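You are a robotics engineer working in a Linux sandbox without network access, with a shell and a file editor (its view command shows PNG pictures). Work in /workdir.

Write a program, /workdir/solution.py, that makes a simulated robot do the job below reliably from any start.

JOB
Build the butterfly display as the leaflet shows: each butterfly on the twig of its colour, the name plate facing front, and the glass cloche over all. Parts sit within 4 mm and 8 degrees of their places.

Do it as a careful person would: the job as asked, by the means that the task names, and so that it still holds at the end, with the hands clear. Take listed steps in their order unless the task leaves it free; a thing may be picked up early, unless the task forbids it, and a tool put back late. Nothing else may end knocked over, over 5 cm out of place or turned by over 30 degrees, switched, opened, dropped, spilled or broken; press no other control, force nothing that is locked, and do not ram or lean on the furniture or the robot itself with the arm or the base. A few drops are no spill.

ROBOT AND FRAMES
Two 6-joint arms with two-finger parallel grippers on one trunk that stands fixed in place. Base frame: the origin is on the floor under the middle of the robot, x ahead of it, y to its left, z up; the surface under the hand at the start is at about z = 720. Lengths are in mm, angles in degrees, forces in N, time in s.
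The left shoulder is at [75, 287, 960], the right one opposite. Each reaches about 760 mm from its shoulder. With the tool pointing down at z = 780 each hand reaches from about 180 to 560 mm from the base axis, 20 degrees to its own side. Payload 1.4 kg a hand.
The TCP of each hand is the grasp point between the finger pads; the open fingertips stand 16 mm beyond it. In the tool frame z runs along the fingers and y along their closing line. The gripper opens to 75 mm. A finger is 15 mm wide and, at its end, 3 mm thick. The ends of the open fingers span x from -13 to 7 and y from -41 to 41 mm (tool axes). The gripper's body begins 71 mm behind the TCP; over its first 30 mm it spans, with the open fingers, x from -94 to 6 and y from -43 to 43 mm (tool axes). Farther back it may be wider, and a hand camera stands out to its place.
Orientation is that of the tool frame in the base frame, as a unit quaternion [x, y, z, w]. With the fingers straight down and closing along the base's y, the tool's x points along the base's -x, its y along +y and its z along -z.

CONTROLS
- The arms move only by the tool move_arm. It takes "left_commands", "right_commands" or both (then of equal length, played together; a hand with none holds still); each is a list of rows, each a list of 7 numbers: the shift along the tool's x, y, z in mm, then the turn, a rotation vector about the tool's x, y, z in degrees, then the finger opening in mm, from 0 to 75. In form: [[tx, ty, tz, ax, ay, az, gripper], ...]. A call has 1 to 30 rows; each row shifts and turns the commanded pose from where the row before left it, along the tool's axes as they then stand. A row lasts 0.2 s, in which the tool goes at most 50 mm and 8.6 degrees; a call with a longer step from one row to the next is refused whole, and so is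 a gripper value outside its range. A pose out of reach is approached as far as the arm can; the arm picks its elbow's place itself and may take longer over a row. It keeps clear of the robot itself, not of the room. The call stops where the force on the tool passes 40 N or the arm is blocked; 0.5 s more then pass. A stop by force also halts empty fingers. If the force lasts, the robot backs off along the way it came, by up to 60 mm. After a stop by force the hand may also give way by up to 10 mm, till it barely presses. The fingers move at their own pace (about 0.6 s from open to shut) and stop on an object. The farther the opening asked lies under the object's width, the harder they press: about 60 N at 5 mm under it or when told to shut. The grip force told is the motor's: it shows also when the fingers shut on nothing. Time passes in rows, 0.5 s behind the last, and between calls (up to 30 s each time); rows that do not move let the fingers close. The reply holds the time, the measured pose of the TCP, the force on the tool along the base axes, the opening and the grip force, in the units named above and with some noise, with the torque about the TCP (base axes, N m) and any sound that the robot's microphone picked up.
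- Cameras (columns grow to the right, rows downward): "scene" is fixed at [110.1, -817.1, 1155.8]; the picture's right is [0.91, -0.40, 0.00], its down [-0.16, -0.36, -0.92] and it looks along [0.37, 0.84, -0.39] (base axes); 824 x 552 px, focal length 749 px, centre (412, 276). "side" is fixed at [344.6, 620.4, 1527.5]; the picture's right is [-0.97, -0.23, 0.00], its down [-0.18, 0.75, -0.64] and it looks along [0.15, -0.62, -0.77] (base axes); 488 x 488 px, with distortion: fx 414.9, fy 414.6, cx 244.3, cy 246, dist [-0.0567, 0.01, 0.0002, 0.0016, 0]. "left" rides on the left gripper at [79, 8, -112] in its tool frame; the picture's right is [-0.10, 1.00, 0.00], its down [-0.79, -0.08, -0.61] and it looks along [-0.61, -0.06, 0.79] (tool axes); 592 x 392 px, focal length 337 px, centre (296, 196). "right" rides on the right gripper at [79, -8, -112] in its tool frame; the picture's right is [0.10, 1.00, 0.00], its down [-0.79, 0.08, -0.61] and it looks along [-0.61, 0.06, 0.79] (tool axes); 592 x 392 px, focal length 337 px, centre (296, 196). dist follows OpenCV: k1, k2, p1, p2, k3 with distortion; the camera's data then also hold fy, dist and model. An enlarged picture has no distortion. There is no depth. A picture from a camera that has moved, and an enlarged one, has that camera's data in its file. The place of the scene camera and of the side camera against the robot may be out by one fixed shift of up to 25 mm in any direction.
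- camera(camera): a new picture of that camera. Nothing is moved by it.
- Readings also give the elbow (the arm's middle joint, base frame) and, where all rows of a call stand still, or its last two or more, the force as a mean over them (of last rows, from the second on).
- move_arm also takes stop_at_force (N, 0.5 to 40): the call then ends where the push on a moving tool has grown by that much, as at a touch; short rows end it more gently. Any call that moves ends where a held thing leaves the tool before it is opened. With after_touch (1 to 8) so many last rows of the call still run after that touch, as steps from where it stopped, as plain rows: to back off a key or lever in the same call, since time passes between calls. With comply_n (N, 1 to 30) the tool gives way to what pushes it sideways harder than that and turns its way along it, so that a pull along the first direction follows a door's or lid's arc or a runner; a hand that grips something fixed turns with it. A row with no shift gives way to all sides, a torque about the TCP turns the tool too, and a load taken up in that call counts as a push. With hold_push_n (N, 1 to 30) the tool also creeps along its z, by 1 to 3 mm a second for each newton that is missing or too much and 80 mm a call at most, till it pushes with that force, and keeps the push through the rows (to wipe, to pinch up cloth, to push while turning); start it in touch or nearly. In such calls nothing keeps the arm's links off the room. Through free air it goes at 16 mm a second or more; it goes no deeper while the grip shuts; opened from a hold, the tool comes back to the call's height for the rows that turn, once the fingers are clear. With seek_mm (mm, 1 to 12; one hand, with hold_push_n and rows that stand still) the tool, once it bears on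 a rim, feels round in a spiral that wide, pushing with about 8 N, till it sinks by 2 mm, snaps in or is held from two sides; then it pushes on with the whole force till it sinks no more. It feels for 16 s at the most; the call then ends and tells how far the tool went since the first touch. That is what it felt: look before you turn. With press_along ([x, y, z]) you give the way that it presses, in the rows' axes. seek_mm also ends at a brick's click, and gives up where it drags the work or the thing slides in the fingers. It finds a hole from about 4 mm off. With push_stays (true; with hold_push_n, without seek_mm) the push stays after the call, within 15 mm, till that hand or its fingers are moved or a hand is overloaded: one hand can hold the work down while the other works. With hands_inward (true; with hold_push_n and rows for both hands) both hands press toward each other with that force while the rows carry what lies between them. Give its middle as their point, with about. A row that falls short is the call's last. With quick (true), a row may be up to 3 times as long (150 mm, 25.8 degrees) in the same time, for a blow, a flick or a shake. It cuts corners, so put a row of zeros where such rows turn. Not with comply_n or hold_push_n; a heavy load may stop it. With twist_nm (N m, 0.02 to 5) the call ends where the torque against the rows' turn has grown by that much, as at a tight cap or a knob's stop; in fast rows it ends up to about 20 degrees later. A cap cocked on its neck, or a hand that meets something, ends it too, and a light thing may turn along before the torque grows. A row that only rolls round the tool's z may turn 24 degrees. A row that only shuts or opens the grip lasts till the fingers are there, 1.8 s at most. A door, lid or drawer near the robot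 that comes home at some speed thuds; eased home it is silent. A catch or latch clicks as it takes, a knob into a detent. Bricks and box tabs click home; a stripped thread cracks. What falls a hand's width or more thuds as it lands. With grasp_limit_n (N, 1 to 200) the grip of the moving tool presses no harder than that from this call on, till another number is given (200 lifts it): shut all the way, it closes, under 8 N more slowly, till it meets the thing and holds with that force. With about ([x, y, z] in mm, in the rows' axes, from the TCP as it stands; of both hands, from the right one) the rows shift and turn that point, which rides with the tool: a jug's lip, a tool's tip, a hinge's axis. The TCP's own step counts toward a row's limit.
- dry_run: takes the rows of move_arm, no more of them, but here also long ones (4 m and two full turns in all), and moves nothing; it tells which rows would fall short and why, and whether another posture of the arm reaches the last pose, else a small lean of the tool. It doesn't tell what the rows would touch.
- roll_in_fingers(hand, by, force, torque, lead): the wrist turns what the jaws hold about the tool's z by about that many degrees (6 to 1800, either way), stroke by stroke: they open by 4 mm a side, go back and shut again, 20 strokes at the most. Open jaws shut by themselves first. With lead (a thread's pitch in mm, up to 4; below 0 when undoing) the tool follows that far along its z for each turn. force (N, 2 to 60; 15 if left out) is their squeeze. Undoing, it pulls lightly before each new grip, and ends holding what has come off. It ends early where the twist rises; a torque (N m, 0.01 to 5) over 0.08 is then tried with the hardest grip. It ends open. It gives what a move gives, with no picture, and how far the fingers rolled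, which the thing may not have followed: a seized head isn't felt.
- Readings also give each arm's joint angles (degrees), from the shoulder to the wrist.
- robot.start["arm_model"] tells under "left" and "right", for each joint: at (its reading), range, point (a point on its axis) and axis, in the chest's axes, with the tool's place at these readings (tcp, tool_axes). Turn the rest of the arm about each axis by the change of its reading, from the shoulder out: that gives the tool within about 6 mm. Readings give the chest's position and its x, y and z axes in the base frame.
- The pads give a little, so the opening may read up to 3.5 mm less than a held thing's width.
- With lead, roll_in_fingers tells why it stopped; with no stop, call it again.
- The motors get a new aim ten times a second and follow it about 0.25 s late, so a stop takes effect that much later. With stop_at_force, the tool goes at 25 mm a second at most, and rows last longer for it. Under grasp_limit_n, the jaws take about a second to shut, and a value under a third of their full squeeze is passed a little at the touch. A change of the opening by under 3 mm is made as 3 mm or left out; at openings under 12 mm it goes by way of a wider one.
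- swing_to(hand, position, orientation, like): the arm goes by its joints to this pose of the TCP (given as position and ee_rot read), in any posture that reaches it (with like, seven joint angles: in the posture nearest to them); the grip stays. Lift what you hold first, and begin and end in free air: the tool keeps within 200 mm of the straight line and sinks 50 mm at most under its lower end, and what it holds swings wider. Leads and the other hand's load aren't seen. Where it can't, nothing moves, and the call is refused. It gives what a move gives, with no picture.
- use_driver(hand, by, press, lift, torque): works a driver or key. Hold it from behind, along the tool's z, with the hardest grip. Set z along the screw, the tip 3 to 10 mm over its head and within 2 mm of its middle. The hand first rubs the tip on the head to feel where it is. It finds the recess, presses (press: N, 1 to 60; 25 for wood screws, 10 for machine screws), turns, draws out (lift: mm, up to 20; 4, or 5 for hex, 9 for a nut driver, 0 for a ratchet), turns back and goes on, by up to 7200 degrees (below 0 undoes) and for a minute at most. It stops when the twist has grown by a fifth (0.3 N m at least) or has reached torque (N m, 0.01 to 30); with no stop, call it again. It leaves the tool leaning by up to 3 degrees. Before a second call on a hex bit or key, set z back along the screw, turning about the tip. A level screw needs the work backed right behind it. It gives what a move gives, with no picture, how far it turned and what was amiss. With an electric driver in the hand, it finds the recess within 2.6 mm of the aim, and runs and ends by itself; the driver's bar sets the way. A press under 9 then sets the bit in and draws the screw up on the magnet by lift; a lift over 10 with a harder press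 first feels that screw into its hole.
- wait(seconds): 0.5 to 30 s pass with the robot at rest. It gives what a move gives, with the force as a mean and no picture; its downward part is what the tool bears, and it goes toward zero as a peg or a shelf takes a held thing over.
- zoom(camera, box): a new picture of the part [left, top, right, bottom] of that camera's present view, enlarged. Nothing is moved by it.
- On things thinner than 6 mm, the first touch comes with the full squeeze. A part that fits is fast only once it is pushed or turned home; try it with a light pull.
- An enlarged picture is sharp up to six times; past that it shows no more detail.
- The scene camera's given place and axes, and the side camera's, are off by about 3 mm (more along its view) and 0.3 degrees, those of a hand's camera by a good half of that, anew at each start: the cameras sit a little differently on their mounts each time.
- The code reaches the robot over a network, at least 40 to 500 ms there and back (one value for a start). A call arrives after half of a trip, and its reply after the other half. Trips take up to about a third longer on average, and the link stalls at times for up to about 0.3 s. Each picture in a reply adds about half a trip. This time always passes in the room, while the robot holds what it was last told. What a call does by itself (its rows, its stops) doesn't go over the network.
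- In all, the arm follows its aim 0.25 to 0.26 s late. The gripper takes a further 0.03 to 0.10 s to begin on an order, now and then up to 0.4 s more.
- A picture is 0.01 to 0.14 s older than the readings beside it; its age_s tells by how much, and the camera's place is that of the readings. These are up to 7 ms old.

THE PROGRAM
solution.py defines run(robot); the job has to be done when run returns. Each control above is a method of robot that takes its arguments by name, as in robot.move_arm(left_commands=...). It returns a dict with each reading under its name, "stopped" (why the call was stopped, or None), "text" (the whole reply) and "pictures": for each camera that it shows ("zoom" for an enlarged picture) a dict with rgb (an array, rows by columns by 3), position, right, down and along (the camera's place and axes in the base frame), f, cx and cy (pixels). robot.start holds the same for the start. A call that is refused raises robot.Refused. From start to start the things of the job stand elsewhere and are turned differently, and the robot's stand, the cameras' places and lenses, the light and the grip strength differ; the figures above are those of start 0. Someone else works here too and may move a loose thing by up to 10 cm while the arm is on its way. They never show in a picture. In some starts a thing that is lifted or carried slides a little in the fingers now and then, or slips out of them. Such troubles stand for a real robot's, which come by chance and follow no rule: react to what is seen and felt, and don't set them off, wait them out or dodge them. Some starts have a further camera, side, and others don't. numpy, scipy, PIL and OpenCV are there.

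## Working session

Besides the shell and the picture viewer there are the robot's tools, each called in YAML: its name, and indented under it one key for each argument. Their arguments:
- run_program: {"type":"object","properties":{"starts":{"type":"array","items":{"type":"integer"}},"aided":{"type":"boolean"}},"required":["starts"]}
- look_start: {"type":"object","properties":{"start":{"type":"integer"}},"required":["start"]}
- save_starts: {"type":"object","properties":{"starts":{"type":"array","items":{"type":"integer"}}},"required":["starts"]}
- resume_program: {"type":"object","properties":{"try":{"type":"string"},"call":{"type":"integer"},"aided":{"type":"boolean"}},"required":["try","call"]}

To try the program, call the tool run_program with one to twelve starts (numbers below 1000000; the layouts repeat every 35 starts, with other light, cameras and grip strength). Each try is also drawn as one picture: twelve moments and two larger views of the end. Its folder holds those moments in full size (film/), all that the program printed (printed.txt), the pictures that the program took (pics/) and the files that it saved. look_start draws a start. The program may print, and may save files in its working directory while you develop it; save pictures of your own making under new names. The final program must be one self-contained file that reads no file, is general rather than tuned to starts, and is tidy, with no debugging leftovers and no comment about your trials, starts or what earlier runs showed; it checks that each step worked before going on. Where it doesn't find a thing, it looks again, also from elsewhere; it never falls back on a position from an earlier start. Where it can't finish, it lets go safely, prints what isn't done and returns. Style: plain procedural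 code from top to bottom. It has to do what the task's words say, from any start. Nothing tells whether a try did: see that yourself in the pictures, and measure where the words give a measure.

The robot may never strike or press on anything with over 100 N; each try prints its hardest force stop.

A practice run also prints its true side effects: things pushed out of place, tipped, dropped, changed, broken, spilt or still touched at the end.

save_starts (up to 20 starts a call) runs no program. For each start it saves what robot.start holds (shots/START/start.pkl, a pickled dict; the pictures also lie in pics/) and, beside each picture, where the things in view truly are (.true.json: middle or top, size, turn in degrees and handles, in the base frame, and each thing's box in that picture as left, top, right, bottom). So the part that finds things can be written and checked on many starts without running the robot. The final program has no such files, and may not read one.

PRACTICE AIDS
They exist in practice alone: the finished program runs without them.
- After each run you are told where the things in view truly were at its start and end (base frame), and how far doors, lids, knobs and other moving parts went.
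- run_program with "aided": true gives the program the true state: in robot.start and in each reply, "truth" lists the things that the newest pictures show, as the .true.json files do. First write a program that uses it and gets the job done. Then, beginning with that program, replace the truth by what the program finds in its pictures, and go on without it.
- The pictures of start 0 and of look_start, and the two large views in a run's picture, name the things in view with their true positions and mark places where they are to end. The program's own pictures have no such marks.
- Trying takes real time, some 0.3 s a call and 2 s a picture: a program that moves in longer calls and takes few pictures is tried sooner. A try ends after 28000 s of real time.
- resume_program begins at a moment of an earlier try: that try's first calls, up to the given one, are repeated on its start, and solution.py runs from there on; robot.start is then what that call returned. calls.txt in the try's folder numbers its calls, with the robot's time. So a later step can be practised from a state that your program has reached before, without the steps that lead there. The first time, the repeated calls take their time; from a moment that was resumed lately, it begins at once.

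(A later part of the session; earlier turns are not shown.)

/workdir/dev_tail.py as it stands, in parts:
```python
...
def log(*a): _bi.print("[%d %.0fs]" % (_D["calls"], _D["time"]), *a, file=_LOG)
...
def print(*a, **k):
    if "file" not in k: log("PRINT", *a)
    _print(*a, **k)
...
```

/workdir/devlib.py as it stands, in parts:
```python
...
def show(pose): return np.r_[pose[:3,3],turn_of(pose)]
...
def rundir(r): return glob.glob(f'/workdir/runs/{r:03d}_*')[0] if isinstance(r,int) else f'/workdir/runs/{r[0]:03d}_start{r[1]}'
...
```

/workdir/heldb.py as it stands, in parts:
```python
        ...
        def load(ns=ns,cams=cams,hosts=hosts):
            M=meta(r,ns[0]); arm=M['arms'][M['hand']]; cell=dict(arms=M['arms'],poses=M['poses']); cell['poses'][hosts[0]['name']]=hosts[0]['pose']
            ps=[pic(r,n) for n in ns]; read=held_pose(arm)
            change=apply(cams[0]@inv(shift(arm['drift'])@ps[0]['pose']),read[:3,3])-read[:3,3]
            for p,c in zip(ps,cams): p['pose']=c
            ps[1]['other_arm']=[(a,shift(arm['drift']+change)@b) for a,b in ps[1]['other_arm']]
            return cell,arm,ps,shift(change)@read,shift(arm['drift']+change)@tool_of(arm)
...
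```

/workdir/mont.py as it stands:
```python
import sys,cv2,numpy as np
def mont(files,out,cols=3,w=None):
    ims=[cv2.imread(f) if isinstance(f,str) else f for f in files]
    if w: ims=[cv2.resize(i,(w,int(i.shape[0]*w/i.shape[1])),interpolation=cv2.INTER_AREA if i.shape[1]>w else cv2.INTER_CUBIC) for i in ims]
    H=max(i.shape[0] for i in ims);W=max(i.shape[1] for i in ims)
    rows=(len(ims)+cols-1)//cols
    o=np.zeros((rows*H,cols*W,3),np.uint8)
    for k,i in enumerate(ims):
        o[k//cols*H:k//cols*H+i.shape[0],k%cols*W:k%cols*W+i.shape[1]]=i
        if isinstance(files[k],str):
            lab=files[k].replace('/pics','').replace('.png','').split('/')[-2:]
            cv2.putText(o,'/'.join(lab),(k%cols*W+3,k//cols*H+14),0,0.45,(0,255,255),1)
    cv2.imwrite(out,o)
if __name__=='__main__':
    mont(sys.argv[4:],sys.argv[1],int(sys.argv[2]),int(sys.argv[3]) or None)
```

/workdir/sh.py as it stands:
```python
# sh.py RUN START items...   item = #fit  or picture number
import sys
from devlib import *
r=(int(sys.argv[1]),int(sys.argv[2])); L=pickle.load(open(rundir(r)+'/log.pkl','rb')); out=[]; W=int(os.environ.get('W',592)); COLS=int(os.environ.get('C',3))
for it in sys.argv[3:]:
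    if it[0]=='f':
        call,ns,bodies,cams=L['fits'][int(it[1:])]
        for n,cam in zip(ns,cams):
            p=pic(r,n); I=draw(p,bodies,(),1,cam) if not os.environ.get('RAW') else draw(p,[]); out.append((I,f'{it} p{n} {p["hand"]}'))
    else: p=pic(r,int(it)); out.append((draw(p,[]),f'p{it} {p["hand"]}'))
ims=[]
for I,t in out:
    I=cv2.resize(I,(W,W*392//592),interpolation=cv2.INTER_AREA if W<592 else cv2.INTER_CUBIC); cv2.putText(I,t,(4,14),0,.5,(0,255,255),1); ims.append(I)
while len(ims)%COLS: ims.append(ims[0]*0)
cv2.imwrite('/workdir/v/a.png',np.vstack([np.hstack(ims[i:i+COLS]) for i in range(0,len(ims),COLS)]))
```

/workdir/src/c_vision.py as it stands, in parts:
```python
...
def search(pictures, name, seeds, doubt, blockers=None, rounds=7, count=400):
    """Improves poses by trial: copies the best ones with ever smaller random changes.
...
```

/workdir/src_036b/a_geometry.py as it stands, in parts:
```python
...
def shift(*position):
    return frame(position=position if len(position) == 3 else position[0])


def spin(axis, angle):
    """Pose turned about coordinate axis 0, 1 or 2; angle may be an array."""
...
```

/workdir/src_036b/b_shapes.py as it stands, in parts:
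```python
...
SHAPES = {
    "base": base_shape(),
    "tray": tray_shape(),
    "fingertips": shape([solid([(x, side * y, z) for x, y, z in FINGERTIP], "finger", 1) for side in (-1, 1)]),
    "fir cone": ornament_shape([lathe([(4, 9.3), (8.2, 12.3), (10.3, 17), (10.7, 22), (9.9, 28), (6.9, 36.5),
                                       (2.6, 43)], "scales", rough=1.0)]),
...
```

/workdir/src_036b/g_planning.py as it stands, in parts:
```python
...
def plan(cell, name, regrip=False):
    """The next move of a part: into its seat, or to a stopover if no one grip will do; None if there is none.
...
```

View /workdir/v/a.png

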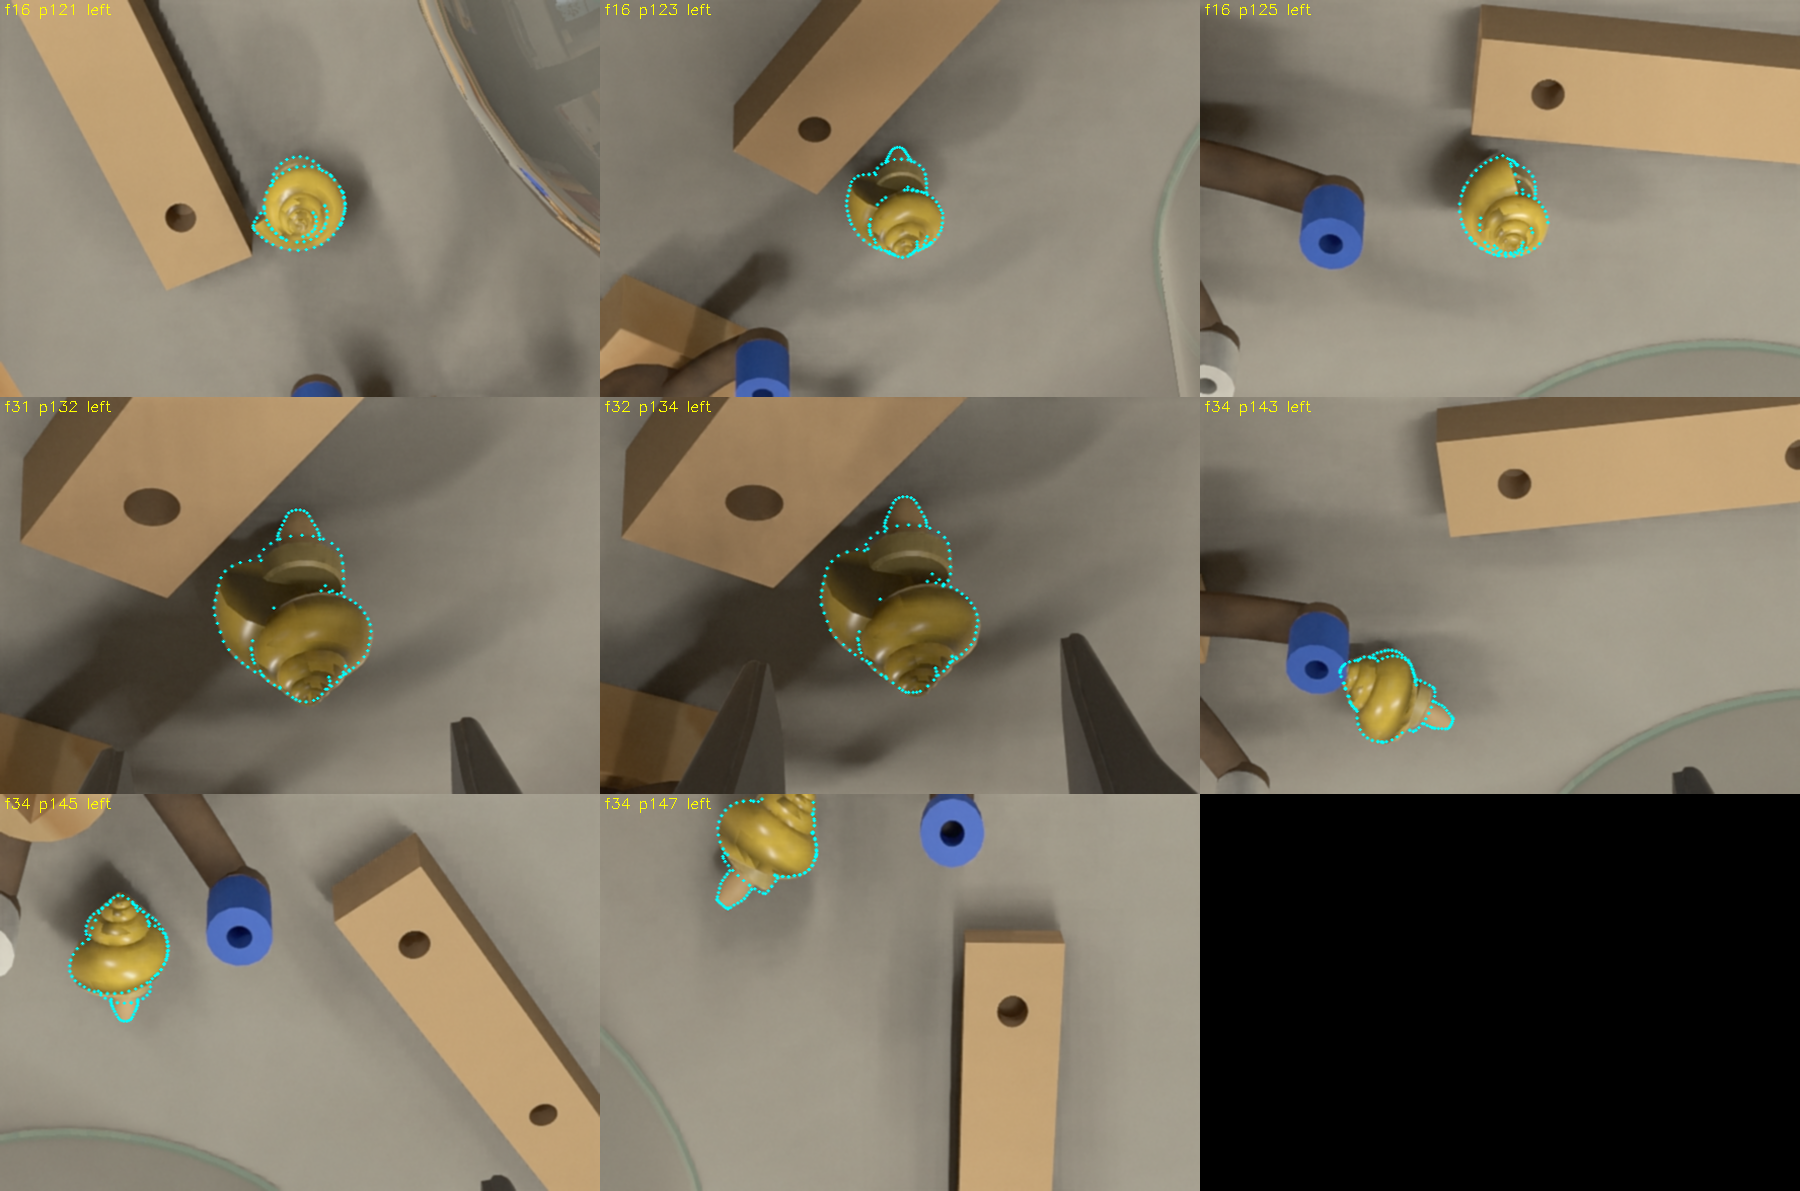

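```bash
cd /workdir && export OMP_NUM_THREADS=1 && sed -n 141,233p src/b_shapes.py; cat mvs.py; cat dev_tail.py | grep -n "def take" -A14
```

```text
def whorl(first, last):
    """The snail's spiral tube between two angles from its mouth."""
    mouth = apply(shift(3.36, 0, -15.6) @ spin(0, 90), ring(1, 0, sides=16) * (9.25, 7.1, 1))
    return solid(np.concatenate([apply(shift(0, 0, 31.6) @ spin(2, angle), mouth * np.exp(-angle / 706))
                                 for angle in range(first, last + 1, 20 + first // 40)]), "shell", rough=0.3)


def base_shape():
    pieces = [lathe([(73.1, 0), (76, -12)], "moss", sides=90, spacing=6),
              lathe([(99.4, -23), (96.5, -8), (93, -4)], "mahogany", sides=36, spacing=4, rough=np.inf),
              lathe([(95.6, TRAY), (99.3, -30), (100, -22)], "mahogany", sides=96, spacing=6.6, rough=0.4),
              slot(SLOT_X, 0, 0, 3, 28.5), slot(TRUNK_X, 0, 0, 6.9, 6.9)]
    for at, colour in zip(RINGS.values(), ("brown", "red", "yellow")):
        pieces += [disc(6.16, 0.15, colour, at), disc(3.27, 0.18, "hole", at)]
    return shape(pieces)


def tray_shape():
    """The racks and stands that are fixed on the tray."""
    blocks = [((x - 11, x + 11), (y - 95, y + 95), -20) for x, y in RACKS]
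    blocks += [((x - 20, x + 20), (y - 20, y + 20), -20) for x, y in STANDS.values()]
    blocks += [((-151, -129), (-36, 36), -24), ((-111, -89), (265, 415), -22)]
    holes = [disc(2.4, -20, "hole", at) for at in RACK_HOLES] + [slot(-140, 0, -24, 3, 28.5)]
    holes += [slot(x, y, -20, 6.9, 6.9) for x, y in STANDS.values()]
    return shape([box(xs, ys, (TRAY, top), "wood", 3) for xs, ys, top in blocks] + holes)


RACKS = ((55, -215), (-20, -260), (-95, -305))
RACK_HOLES = [(x, y + step) for x, y in RACKS for step in (-75, 0, 75)]
STANDS = {"lower branch": (-85, 190), "upper branch": (75, 180)}
FINGERTIP = [(5.5, 37.5, 15.7), (5.5, 39.9, 15.7), (-6.5, 37.5, 15.5), (6.5, 43.3, -3.9), (6.5, 37.5, -3.9)]
SHAPES = {
    "base": base_shape(),
    "tray": tray_shape(),
    "fingertips": shape([solid([(x, side * y, z) for x, y, z in FINGERTIP], "finger", 1) for side in (-1, 1)]),
    "fir cone": ornament_shape([lathe([(4, 9.3), (8.2, 12.3), (10.3, 17), (10.7, 22), (9.9, 28), (6.9, 36.5),
                                       (2.6, 43)], "scales", rough=1.0)]),
    "toadstool": ornament_shape([lathe([(12.5, 30), (12.3, 33), (9.8, 37), (5, 40), (1, 41)], "red"),
                                 lathe([(6.8, 8), (5.4, 30.5)], "stem")]),
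    "snail": ornament_shape([whorl(120, 400), whorl(0, 160), whorl(360, 770), whorl(720, 1500),
                             lathe([(6, 8), (6, 12)], "olive")], ring(11, 12), ring(11, 31)),
    "name plate": shape([box((-2.5, 2.5), (-28, 28), (0, 29), "black"),
                         box((-2.53, -2.47), (-25, 25), (10, 27), "gold")]),
    "lower branch": branch_shape([lathe([(14.3, 12), (13.8, 38), (12.8, 64)], "bark", spacing=3, rough=0.3),
                                  disc(12.7, 64, "wood"),
                                  prism(key_outline(6.9), (64, 64.06), "hole")], LOWER_SLEEVES),
    "upper branch": branch_shape([lathe([(12.8, 12), (10.8, 33), (8.3, 54.5)], "bark", spacing=3, rough=0.4)],
                                 UPPER_SLEEVES),
    "cloche": shape([lathe([(7, 190), (13, 195), (13, 207), (6, 212.5)], "knob", rough=0.4),
                     lathe([(81.75, 0.47), (81.75, 0.53)], "rim", sides=90, spacing=4),
                     lathe([(83, 1), (83, 128), (77, 149), (59, 167), (32, 179), (5, 183)], None,
                           sides=36, spacing=5)]),
    **{colour + " butterfly": butterfly_shape(colour) for colour in (*LOWER_SLEEVES, *UPPER_SLEEVES)},
}


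def finger_pieces(side):
    """One finger with its slide, shut, in the tool's frame."""
    cuts = [(16, -6, 3), (0, -22, 8), (-30, -50, 21), (-57, -96, 28), (-85, -96, 28)]
    return [solid([(x, side * y, z) for z, back, thick in cuts[first:last]
                   for x in (back, 6.5) for y in (0, thick)], spacing=8)
            for first, last in ((0, 2), (1, 3), (2, 4), (3, 5))]


FINGERS = {side: finger_pieces(side) for side in (-1, 1)}
PALM = [box((-96, 7), (-45, 45), (-100, -68), spacing=12),
        lathe([(30, -85), (30, -195)], at=(-43, 0), sides=10, spacing=12),
        box((62, 104), (-28, 28), (-143, -96), spacing=12),
        box((-20, 70), (-14, 14), (-133, -107), spacing=12)]
ARM_PIECES = {2: box((-35, 280), (-38, 38), (-20, 95), spacing=16),
              3: box((-35, 110), (-38, 38), (-35, 75), spacing=16)}


def hand_pieces(opening):
    """The gripper's pieces, each with its place in the tool's frame."""
    fingers = [(piece, shift(0, side * opening / 2, 0)) for side in FINGERS for piece in FINGERS[side]]
    return fingers + [(piece, np.eye(4)) for piece in PALM]


HAND_CORNERS = np.concatenate([apply(place, piece["corners"]) for piece, place in hand_pieces(30)])


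def arm_pieces(arm, joints, opening):
    """The pieces of a whole arm, each with its place in the table frame."""
    frames = links(arm["hand"], joints + arm["offsets"])
    tool = true_tool(arm, joints)
    return ([(piece, tool @ place) for piece, place in hand_pieces(opening)]
            + [(piece, arm["mount"] @ frames[link]) for link, piece in ARM_PIECES.items()])


def placed_pieces(name, pose):
    """The pieces of a thing that hide what is behind them."""
    return [(piece, pose) for piece in SHAPES[name]["pieces"] if name != "cloche"]
# mvs.py RUN START from to : tool readings per move
exec(open('/workdir/devlib.py').read())
r=tuple(map(int,sys.argv[1:3])); a,b=map(int,sys.argv[3:5])
L=pickle.load(open(rundir(r)+'/log.pkl','rb')); ns=numbers(r); m=meta(r,[n for n in ns if n<=a][-1])
for call,h,k,rep,cmd in L['moves']:
    if a<=call<=b:
        arm=m['arms'][h]; j=joints_for(h,reading_of(rep,h)); jc=joints_for(h,cmd); T=true_tool(arm,j); Tc=true_tool(arm,jc)
        print(call,h[0],len(k[h+'_commands']),'cmd',Tc[:3,3].round(1),'at',T[:3,3].round(1),'z',T[:3,2].round(2),'lag',(jc-j).round(1),'j',j.round().astype(int),'F',np.round(rep[h+'_contact_force']).astype(int),'w',rep[h+'_width'],rep['stopped'] or '')
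```

```bash
cd /workdir && export OMP_NUM_THREADS=1 && cat > snailg.py <<'E'
import re
from devlib import *
P=np.concatenate([p['corners'] for p in SHAPES['snail']['pieces']])
for y in range(0,180,10):
    Q=P@spin(2,y)[:3,:3]; a=Q[Q[:,1]>Q[:,1].max()-.15].mean(0); b=Q[Q[:,1]<Q[:,1].min()+.15].mean(0)
    print(y,a.round(1),b.round(1),'w %.1f skew %.0f mid'%(a[1]-b[1],np.degrees(np.arctan2(np.hypot(a[0]-b[0],a[2]-b[2]),a[1]-b[1]))),((a+b)/2).round(1))
R=[]
for f in sorted(glob.glob('runs/*/log.txt')):
    run=f.split('/')[1]
    if int(run[:3])<26 or not os.path.exists(f[:-3]+'pkl'): continue
    L=None
    for l in open(f):
        p=re.search(r'^\[(\d+) .*plan snail merit \S+ (\w+) \[(.*?)\] y(\S+) p(\S+)',l)
        if not p: continue
        L=L or pickle.load(open(f[:-3]+'pkl','rb')); c=int(p.group(1)); h=p.group(2)
        M=[(call,k,rep) for call,hh,k,rep,cmd in L['moves'] if hh==h and c<call<c+45]
        i=[i for i,m in enumerate(M) if 'grasp_limit_n' in m[1]]
        if not i: continue
        ws=[m[2][h+'_width'] for m in M[i[0]:i[0]+5]]
        R.append((int(p.group(4))%180,int(p.group(4)),int(p.group(5)),p.group(3),ws[0],min(ws),run[1:3]+'/'+run[9:]))
print('; '.join('%d(%d) p%d w%.1f>%.1f'%(r[0],r[1],r[2],r[4],r[5])+(' '+r[6] if r[5]<19 else '') for r in sorted(R)))
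E
python3 snailg.py
```

```text
0 [ 2.  11.1 17.7] [-1.8 -8.6 20.8] w 19.6 skew 14 mid [ 0.1  1.3 19.2]
10 [ 0.  10.9 18.1] [ 0.1 -8.5 21.1] w 19.4 skew 9 mid [ 0.1  1.2 19.6]
20 [ 1.9 10.8 18.1] [-1.3 -8.4 21.1] w 19.1 skew 13 mid [ 0.3  1.2 19.6]
30 [ 0.  10.6 18.4] [ 0.6 -8.2 21.5] w 18.8 skew 9 mid [ 0.3  1.2 19.9]
40 [ 1.8 10.5 18.4] [ 4.4 -8.1 18.7] w 18.6 skew 8 mid [ 3.1  1.2 18.6]
50 [-0.3 10.3 18.8] [ 8.1 -9.7 16. ] w 20.0 skew 24 mid [ 3.9  0.3 17.4]
60 [ 1.5 10.2 18.8] [  6.3 -10.9  16. ] w 21.1 skew 15 mid [ 3.9 -0.4 17.4]
70 [-0.5 10.  19.2] [  4.3 -11.8  16. ] w 21.8 skew 15 mid [ 1.9 -0.9 17.6]
80 [ 1.2  9.9 19.2] [  2.2 -12.4  16. ] w 22.3 skew 9 mid [ 1.7 -1.2 17.6]
90 [ 0.5  9.6 19.5] [  0.  -12.6  16. ] w 22.2 skew 9 mid [ 0.2 -1.5 17.7]
100 [ 0.2  9.6 19.7] [ -2.2 -12.4  16. ] w 22.1 skew 11 mid [-1.  -1.4 17.8]
110 [ 1.8  9.5 19.7] [ -0.  -12.3  16.4] w 21.7 skew 10 mid [ 0.9 -1.4 18. ]
120 [-0.3  9.3 20. ] [ -2.1 -12.1  16.4] w 21.4 skew 11 mid [-1.2 -1.4 18.2]
130 [ 1.3  9.2 20. ] [ -0.  -11.9  16.9] w 21.2 skew 9 mid [ 0.6 -1.3 18.5]
140 [ 1.   8.9 20.2] [ -2.1 -11.7  16.9] w 20.7 skew 13 mid [-0.5 -1.4 18.5]
150 [ 0.8  9.  20.4] [ -0.  -11.6  17.3] w 20.6 skew 9 mid [ 0.4 -1.3 18.8]
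160 [ 0.6  8.7 20.6] [ -2.  -11.4  17.3] w 20.1 skew 12 mid [-0.7 -1.4 18.9]
170 [ 0.3  8.7 20.8] [ -0.  -11.3  17.7] w 20.0 skew 9 mid [ 0.2 -1.3 19.2]
0(-180) p40 w21.3>21.1; 0(-180) p80 w20.5>20.5; 0(0) p20 w20.7>20.7; 0(0) p30 w20.5>20.5; 0(0) p30 w20.6>20.6; 0(0) p30 w20.7>20.7; 0(0) p50 w20.6>20.6; 0(0) p60 w20.2>20.2; 10(-170) p-20 w20.5>20.5; 10(-170) p40 w20.6>20.3; 10(10) p-40 w20.1>20.1; 10(10) p20 w20.6>20.6; 10(10) p20 w20.8>20.8; 10(10) p50 w20.5>20.3; 20(-160) p-10 w20.7>20.7; 20(-160) p30 w20.5>20.5; 20(-160) p30 w20.6>20.5; 20(-160) p60 w20.2>20.2; 20(-160) p80 w20.4>20.4; 20(20) p50 w21.0>21.0; 30(-150) p-10 w21.0>0.2 32/58; 30(-150) p30 w20.6>20.6; 30(-150) p50 w20.6>20.6; 30(-150) p50 w20.9>0.0 32/54; 30(-150) p60 w20.2>20.2; 30(30) p60 w21.0>20.8; 35(-145) p58 w23.5>23.5; 40(-140) p-10 w20.8>20.8; 40(-140) p30 w20.4>20.4; 40(40) p30 w20.3>20.3; 40(40) p40 w20.7>0.0 32/55; 50(50) p30 w21.1>21.1; 50(50) p30 w21.1>21.1; 50(50) p30 w21.1>21.1; 50(50) p90 w21.0>21.0; 60(60) p-20 w20.5>20.5; 60(60) p40 w20.8>20.8; 68(-112) p-39 w23.3>23.3; 70(-110) p50 w20.2>20.2; 70(-110) p50 w20.3>20.3; 70(-110) p50 w20.4>20.4; 70(70) p-20 w20.5>20.5; 70(70) p-10 w20.7>20.7; 70(70) p-10 w20.9>20.9; 70(70) p-10 w21.1>21.1; 70(70) p0 w21.0>21.0; 70(70) p30 w20.2>20.2; 70(70) p40 w21.0>21.0; 80(-100) p-40 w20.5>20.5; 120(-60) p30 w20.5>20.5; 120(120) p30 w0.4>0.4 40/224; 120(120) p60 w20.6>20.6; 130(130) p40 w20.7>20.7; 140(-40) p30 w20.3>20.3; 150(-30) p40 w20.7>20.5; 170(-10) p30 w20.4>20.4; 170(-10) p30 w20.4>20.4; 170(-10) p30 w20.7>20.7; 170(-10) p100 w21.0>21.0
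```

```bash
cd /workdir && export OMP_NUM_THREADS=1 && python3 mvs.py 40 151 202 211; grep -E "plan toadstool" runs/036_start151/log.txt | cut -c1-150; W=600 C=3 python3 sh.py 40 151 $(grep -E "^\[(197|203|205) .*match #[0-9]+ .* toad" runs/040_start151/log.txt | sed -E 's/.*match #([0-9]+).*/f\1/')
```

```text
202 l 20 cmd [-178.8  300.8   14.3] at [-178.8  300.2   14.4] z [-0.4   0.21 -0.89] lag [ 0.   0.1 -0.1  0.1  0.2  0.2] j [-17  49  95  68   7  16] F [-5  0  2] w 39.5 
204 l 6 cmd [-187.9  305.9   -9.1] at [-188.4  303.    -9.2] z [-0.4   0.21 -0.89] lag [ 0.5  0.1 -0.1  0.2  0.1  0.4] j [-17  51  98  63   7  16] F [0 0 1] w 39.5 
206 l 4 cmd [-192.8  310.5  -20.8] at [-192.6  307.3  -21.2] z [-0.4   0.21 -0.89] lag [ 0.5 -0.   0.1  0.1  0.2  0.4] j [-16  52  99  60   7  17] F [0 0 1] w 39.5 
207 l 3 cmd [-196.2  313.   -26.7] at [-193.7  308.   -22.8] z [-0.4   0.21 -0.89] lag [ 0.7  0.3  0.9 -1.   0.3  0.6] j [-16  52 100  60   7  17] F [ 4 -2  3] w 39.3 
208 l 3 cmd [-198.2  314.5  -30.1] at [-194.1  308.5  -23. ] z [-0.4   0.21 -0.89] lag [ 0.8  0.5  1.5 -1.9  0.2  0.8] j [-16  52 100  60   7  17] F [ 6 -4  5] w 39.0 
209 l 3 cmd [-199.8  315.6  -33.3] at [-194.3  308.5  -22.8] z [-0.4   0.21 -0.89] lag [ 0.9  0.8  1.9 -2.7  0.3  0.9] j [-16  52 100  60   7  17] F [ 6 -6  8] w 39.0 
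210 l 3 cmd [-201.4  316.7  -36.6] at [-194.5  308.7  -22.8] z [-0.4   0.21 -0.89] lag [ 1.   1.4  2.  -3.1  0.3  0.9] j [-16  52 100  60   7  17] F [ 7 -6  9] w 39.0 
211 l 4 cmd [-189.8  307.7  -17.6] at [-193.4  307.2  -20.8] z [-0.4   0.21 -0.89] lag [ 0.3 -0.4 -0.5  0.5 -0.1  0.3] j [-16  52 100  60   7  16] F [ 0  0 -1] w 39.5 
[196 371s] plan toadstool merit -53 left [ 1  0 18] y-20 p130 STOP [ -6. 236.   2. 142.  75. -21.] (4.2s)
[222 424s] plan toadstool merit -30 right [ 1  0 17] y-180 p-110 STOP [-147. -440.  -32.  -65.   55.   83.] (2.4s)
[246 476s] plan toadstool merit -6 right [ 2  0 31] y-180 p-50  (0.4s)
[274 526s] plan toadstool merit -27 right [ 3  0 23] y-177 p-52  (0.3s)
[280 534s] plan toadstool merit -27 right [ 3  0 23] y-177 p-52  (0.3s)
[286 542s] plan toadstool merit -27 right [ 3  0 23] y-177 p-52  (0.3s)
[292 550s] plan toadstool merit -25 right [ 3  0 23] y-177 p-52  (0.3s)
[298 558s] plan toadstool merit -23 right [ 3  0 23] y-177 p-52 STOP [-135. -407.  -32.   89.   33. -114.] (2.2s)
[311 588s] plan toadstool merit -2 right [ 2 -1 31] y160 p-40  (0.2s)
[368 689s] plan toadstool merit -1 right [ 2  0 31] y10 p40  (0.2s)
[396 736s] plan toadstool merit 1 right [ 2  0 28] y9 p40  (0.2s)
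[418 765s] plan toadstool merit 1 right [ 2  0 28] y8 p40  (0.2s)
[436 787s] plan toadstool merit 1 right [ 2  0 28] y7 p40  (0.2s)
[455 811s] plan toadstool merit 1 right [ 2  0 28] y8 p40  (0.2s)
```

View /workdir/v/a.png

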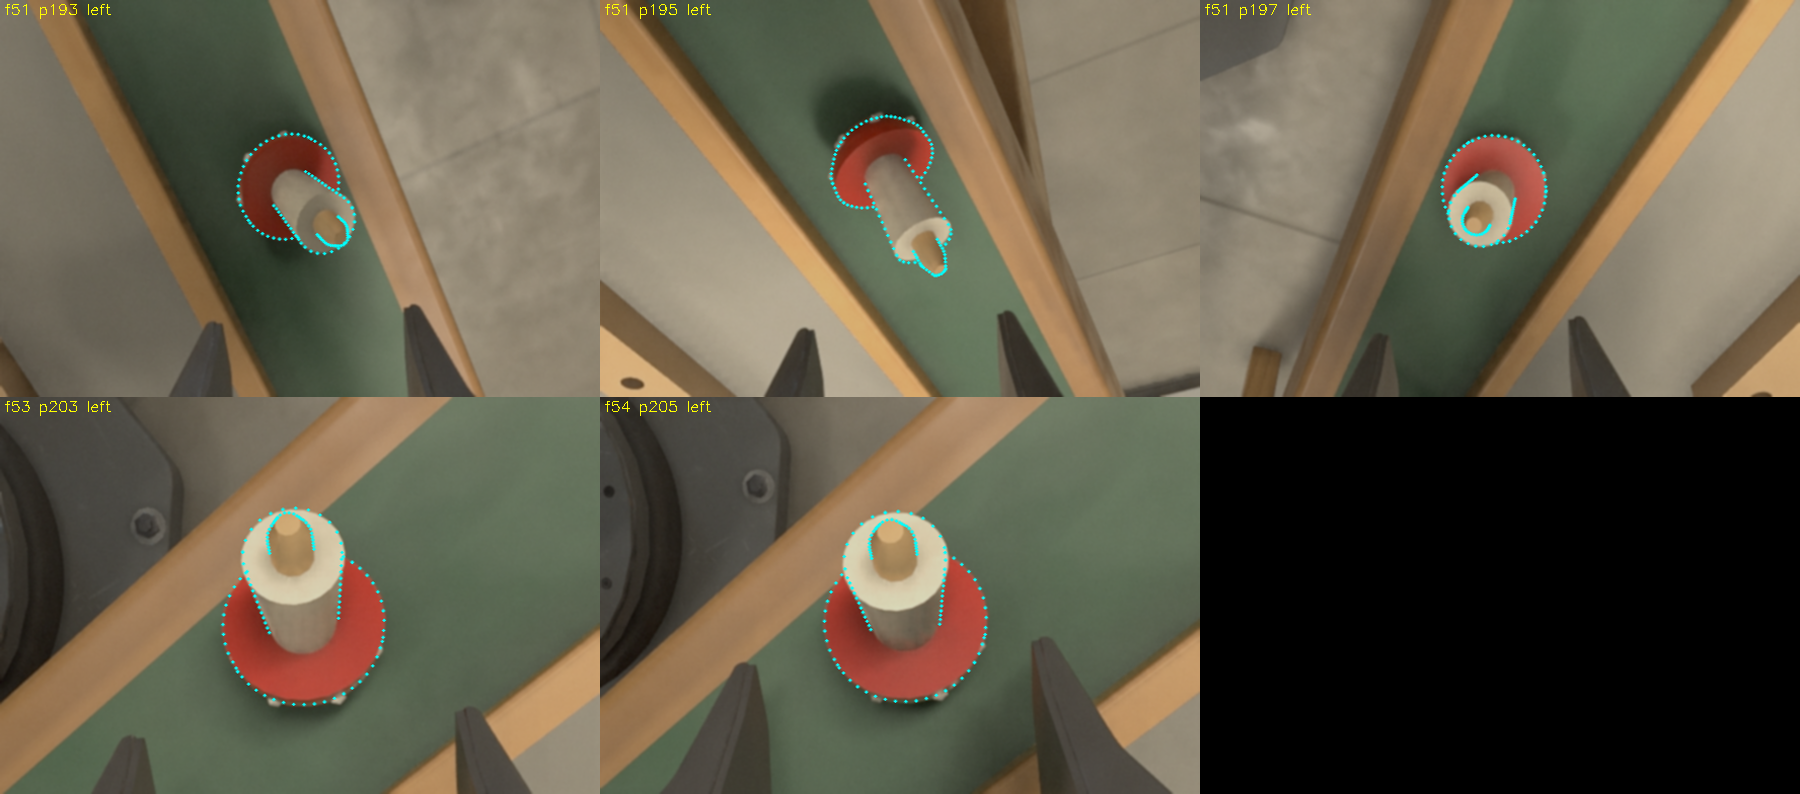

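```bash
cd /workdir && export OMP_NUM_THREADS=1 && grep -n "TRAY, \|TABLE.* = " src/a_geometry.py src/b_shapes.py | head -3; python3 -c "
import json
print([t for t in json.load(open('shots/224/pics/000_side.true.json'))['things'] if 'snail' in t['name'] or 'table' in t['name'] or 'bench' in t['name']])"; cat > cramp.py <<'E'
from devlib import *
import copy,devlib
r=(40,224); fs=sorted(glob.glob(rundir(r)+'/cp*.pkl')); print([f[-8:-4] for f in fs])
cell=pickle.load(open([f for f in fs if int(f[-8:-4])>=151][0],'rb'))
for n in ('snail','cloche','lower branch','upper branch'): print(n,show(cell['poses'][n]))
def desc(m,c):
    if not m: return None
    T=c['poses']['snail']@m['tool']; return m['hand'],round(float(m['merit'])),m['final'],T[:3,2],T[:3,1]
for drop,tries in (((),1),(('cloche',),1),(('lower branch',),1),((),6),((),8)):
    c=copy.deepcopy(cell); c['tries']['snail']=tries
    for d in drop: c['poses'][d]=shift(0,300,0)@c['poses'][d]
    t=time.time(); print(drop,tries,desc(plan(c,'snail'),c),round(time.time()-t))
E
python3 cramp.py
```

```text
src/a_geometry.py:18:MOSS_HEIGHT, TRAY, TABLE = 765.0, -36.0, -45.0
src/b_shapes.py:165:    return shape([box(xs, ys, (TRAY, top), "wood", 3) for xs, ys, top in blocks] + holes)
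[{'name': 'snail shell', 'centre': [349.0, 180.0, 744.0], 'size': [22.0, 22.0, 31.0], 'yaw': -177.0, 'tilt': 0, 'foot_top_z': [729.0, 760.0], 'box': [319, 268, 327, 277]}]
['0077', '0119', '0141', '0151', '0161', '0171', '0220', '0257']
snail [-33.84 263.6  -24.21  76.   -49.34 -10.54]
cloche [ 58.66 350.5  -35.7   -0.06   0.1   -0.  ]
lower branch [-84.33 190.69 -32.32   0.03   0.49   0.01]
upper branch [141.4  195.25 -36.83  -0.42   0.09 -14.24]
() 1 None 3
('cloche',) 1 ('left', -46, False, array([-0.05,  0.05, -1.  ]), array([-0.77,  0.64,  0.07])) 7
('lower branch',) 1 ('left', -30, True, array([ 0.4 ,  0.33, -0.86]), array([ 0.76, -0.64,  0.11])) 1
() 6 ('right', -133, False, array([ 0.17,  0.52, -0.84]), array([-0.75,  0.62,  0.24])) 5
() 8 ('right', -56, True, array([ 0.38,  0.53, -0.76]), array([-0.77,  0.64,  0.07])) 7
```

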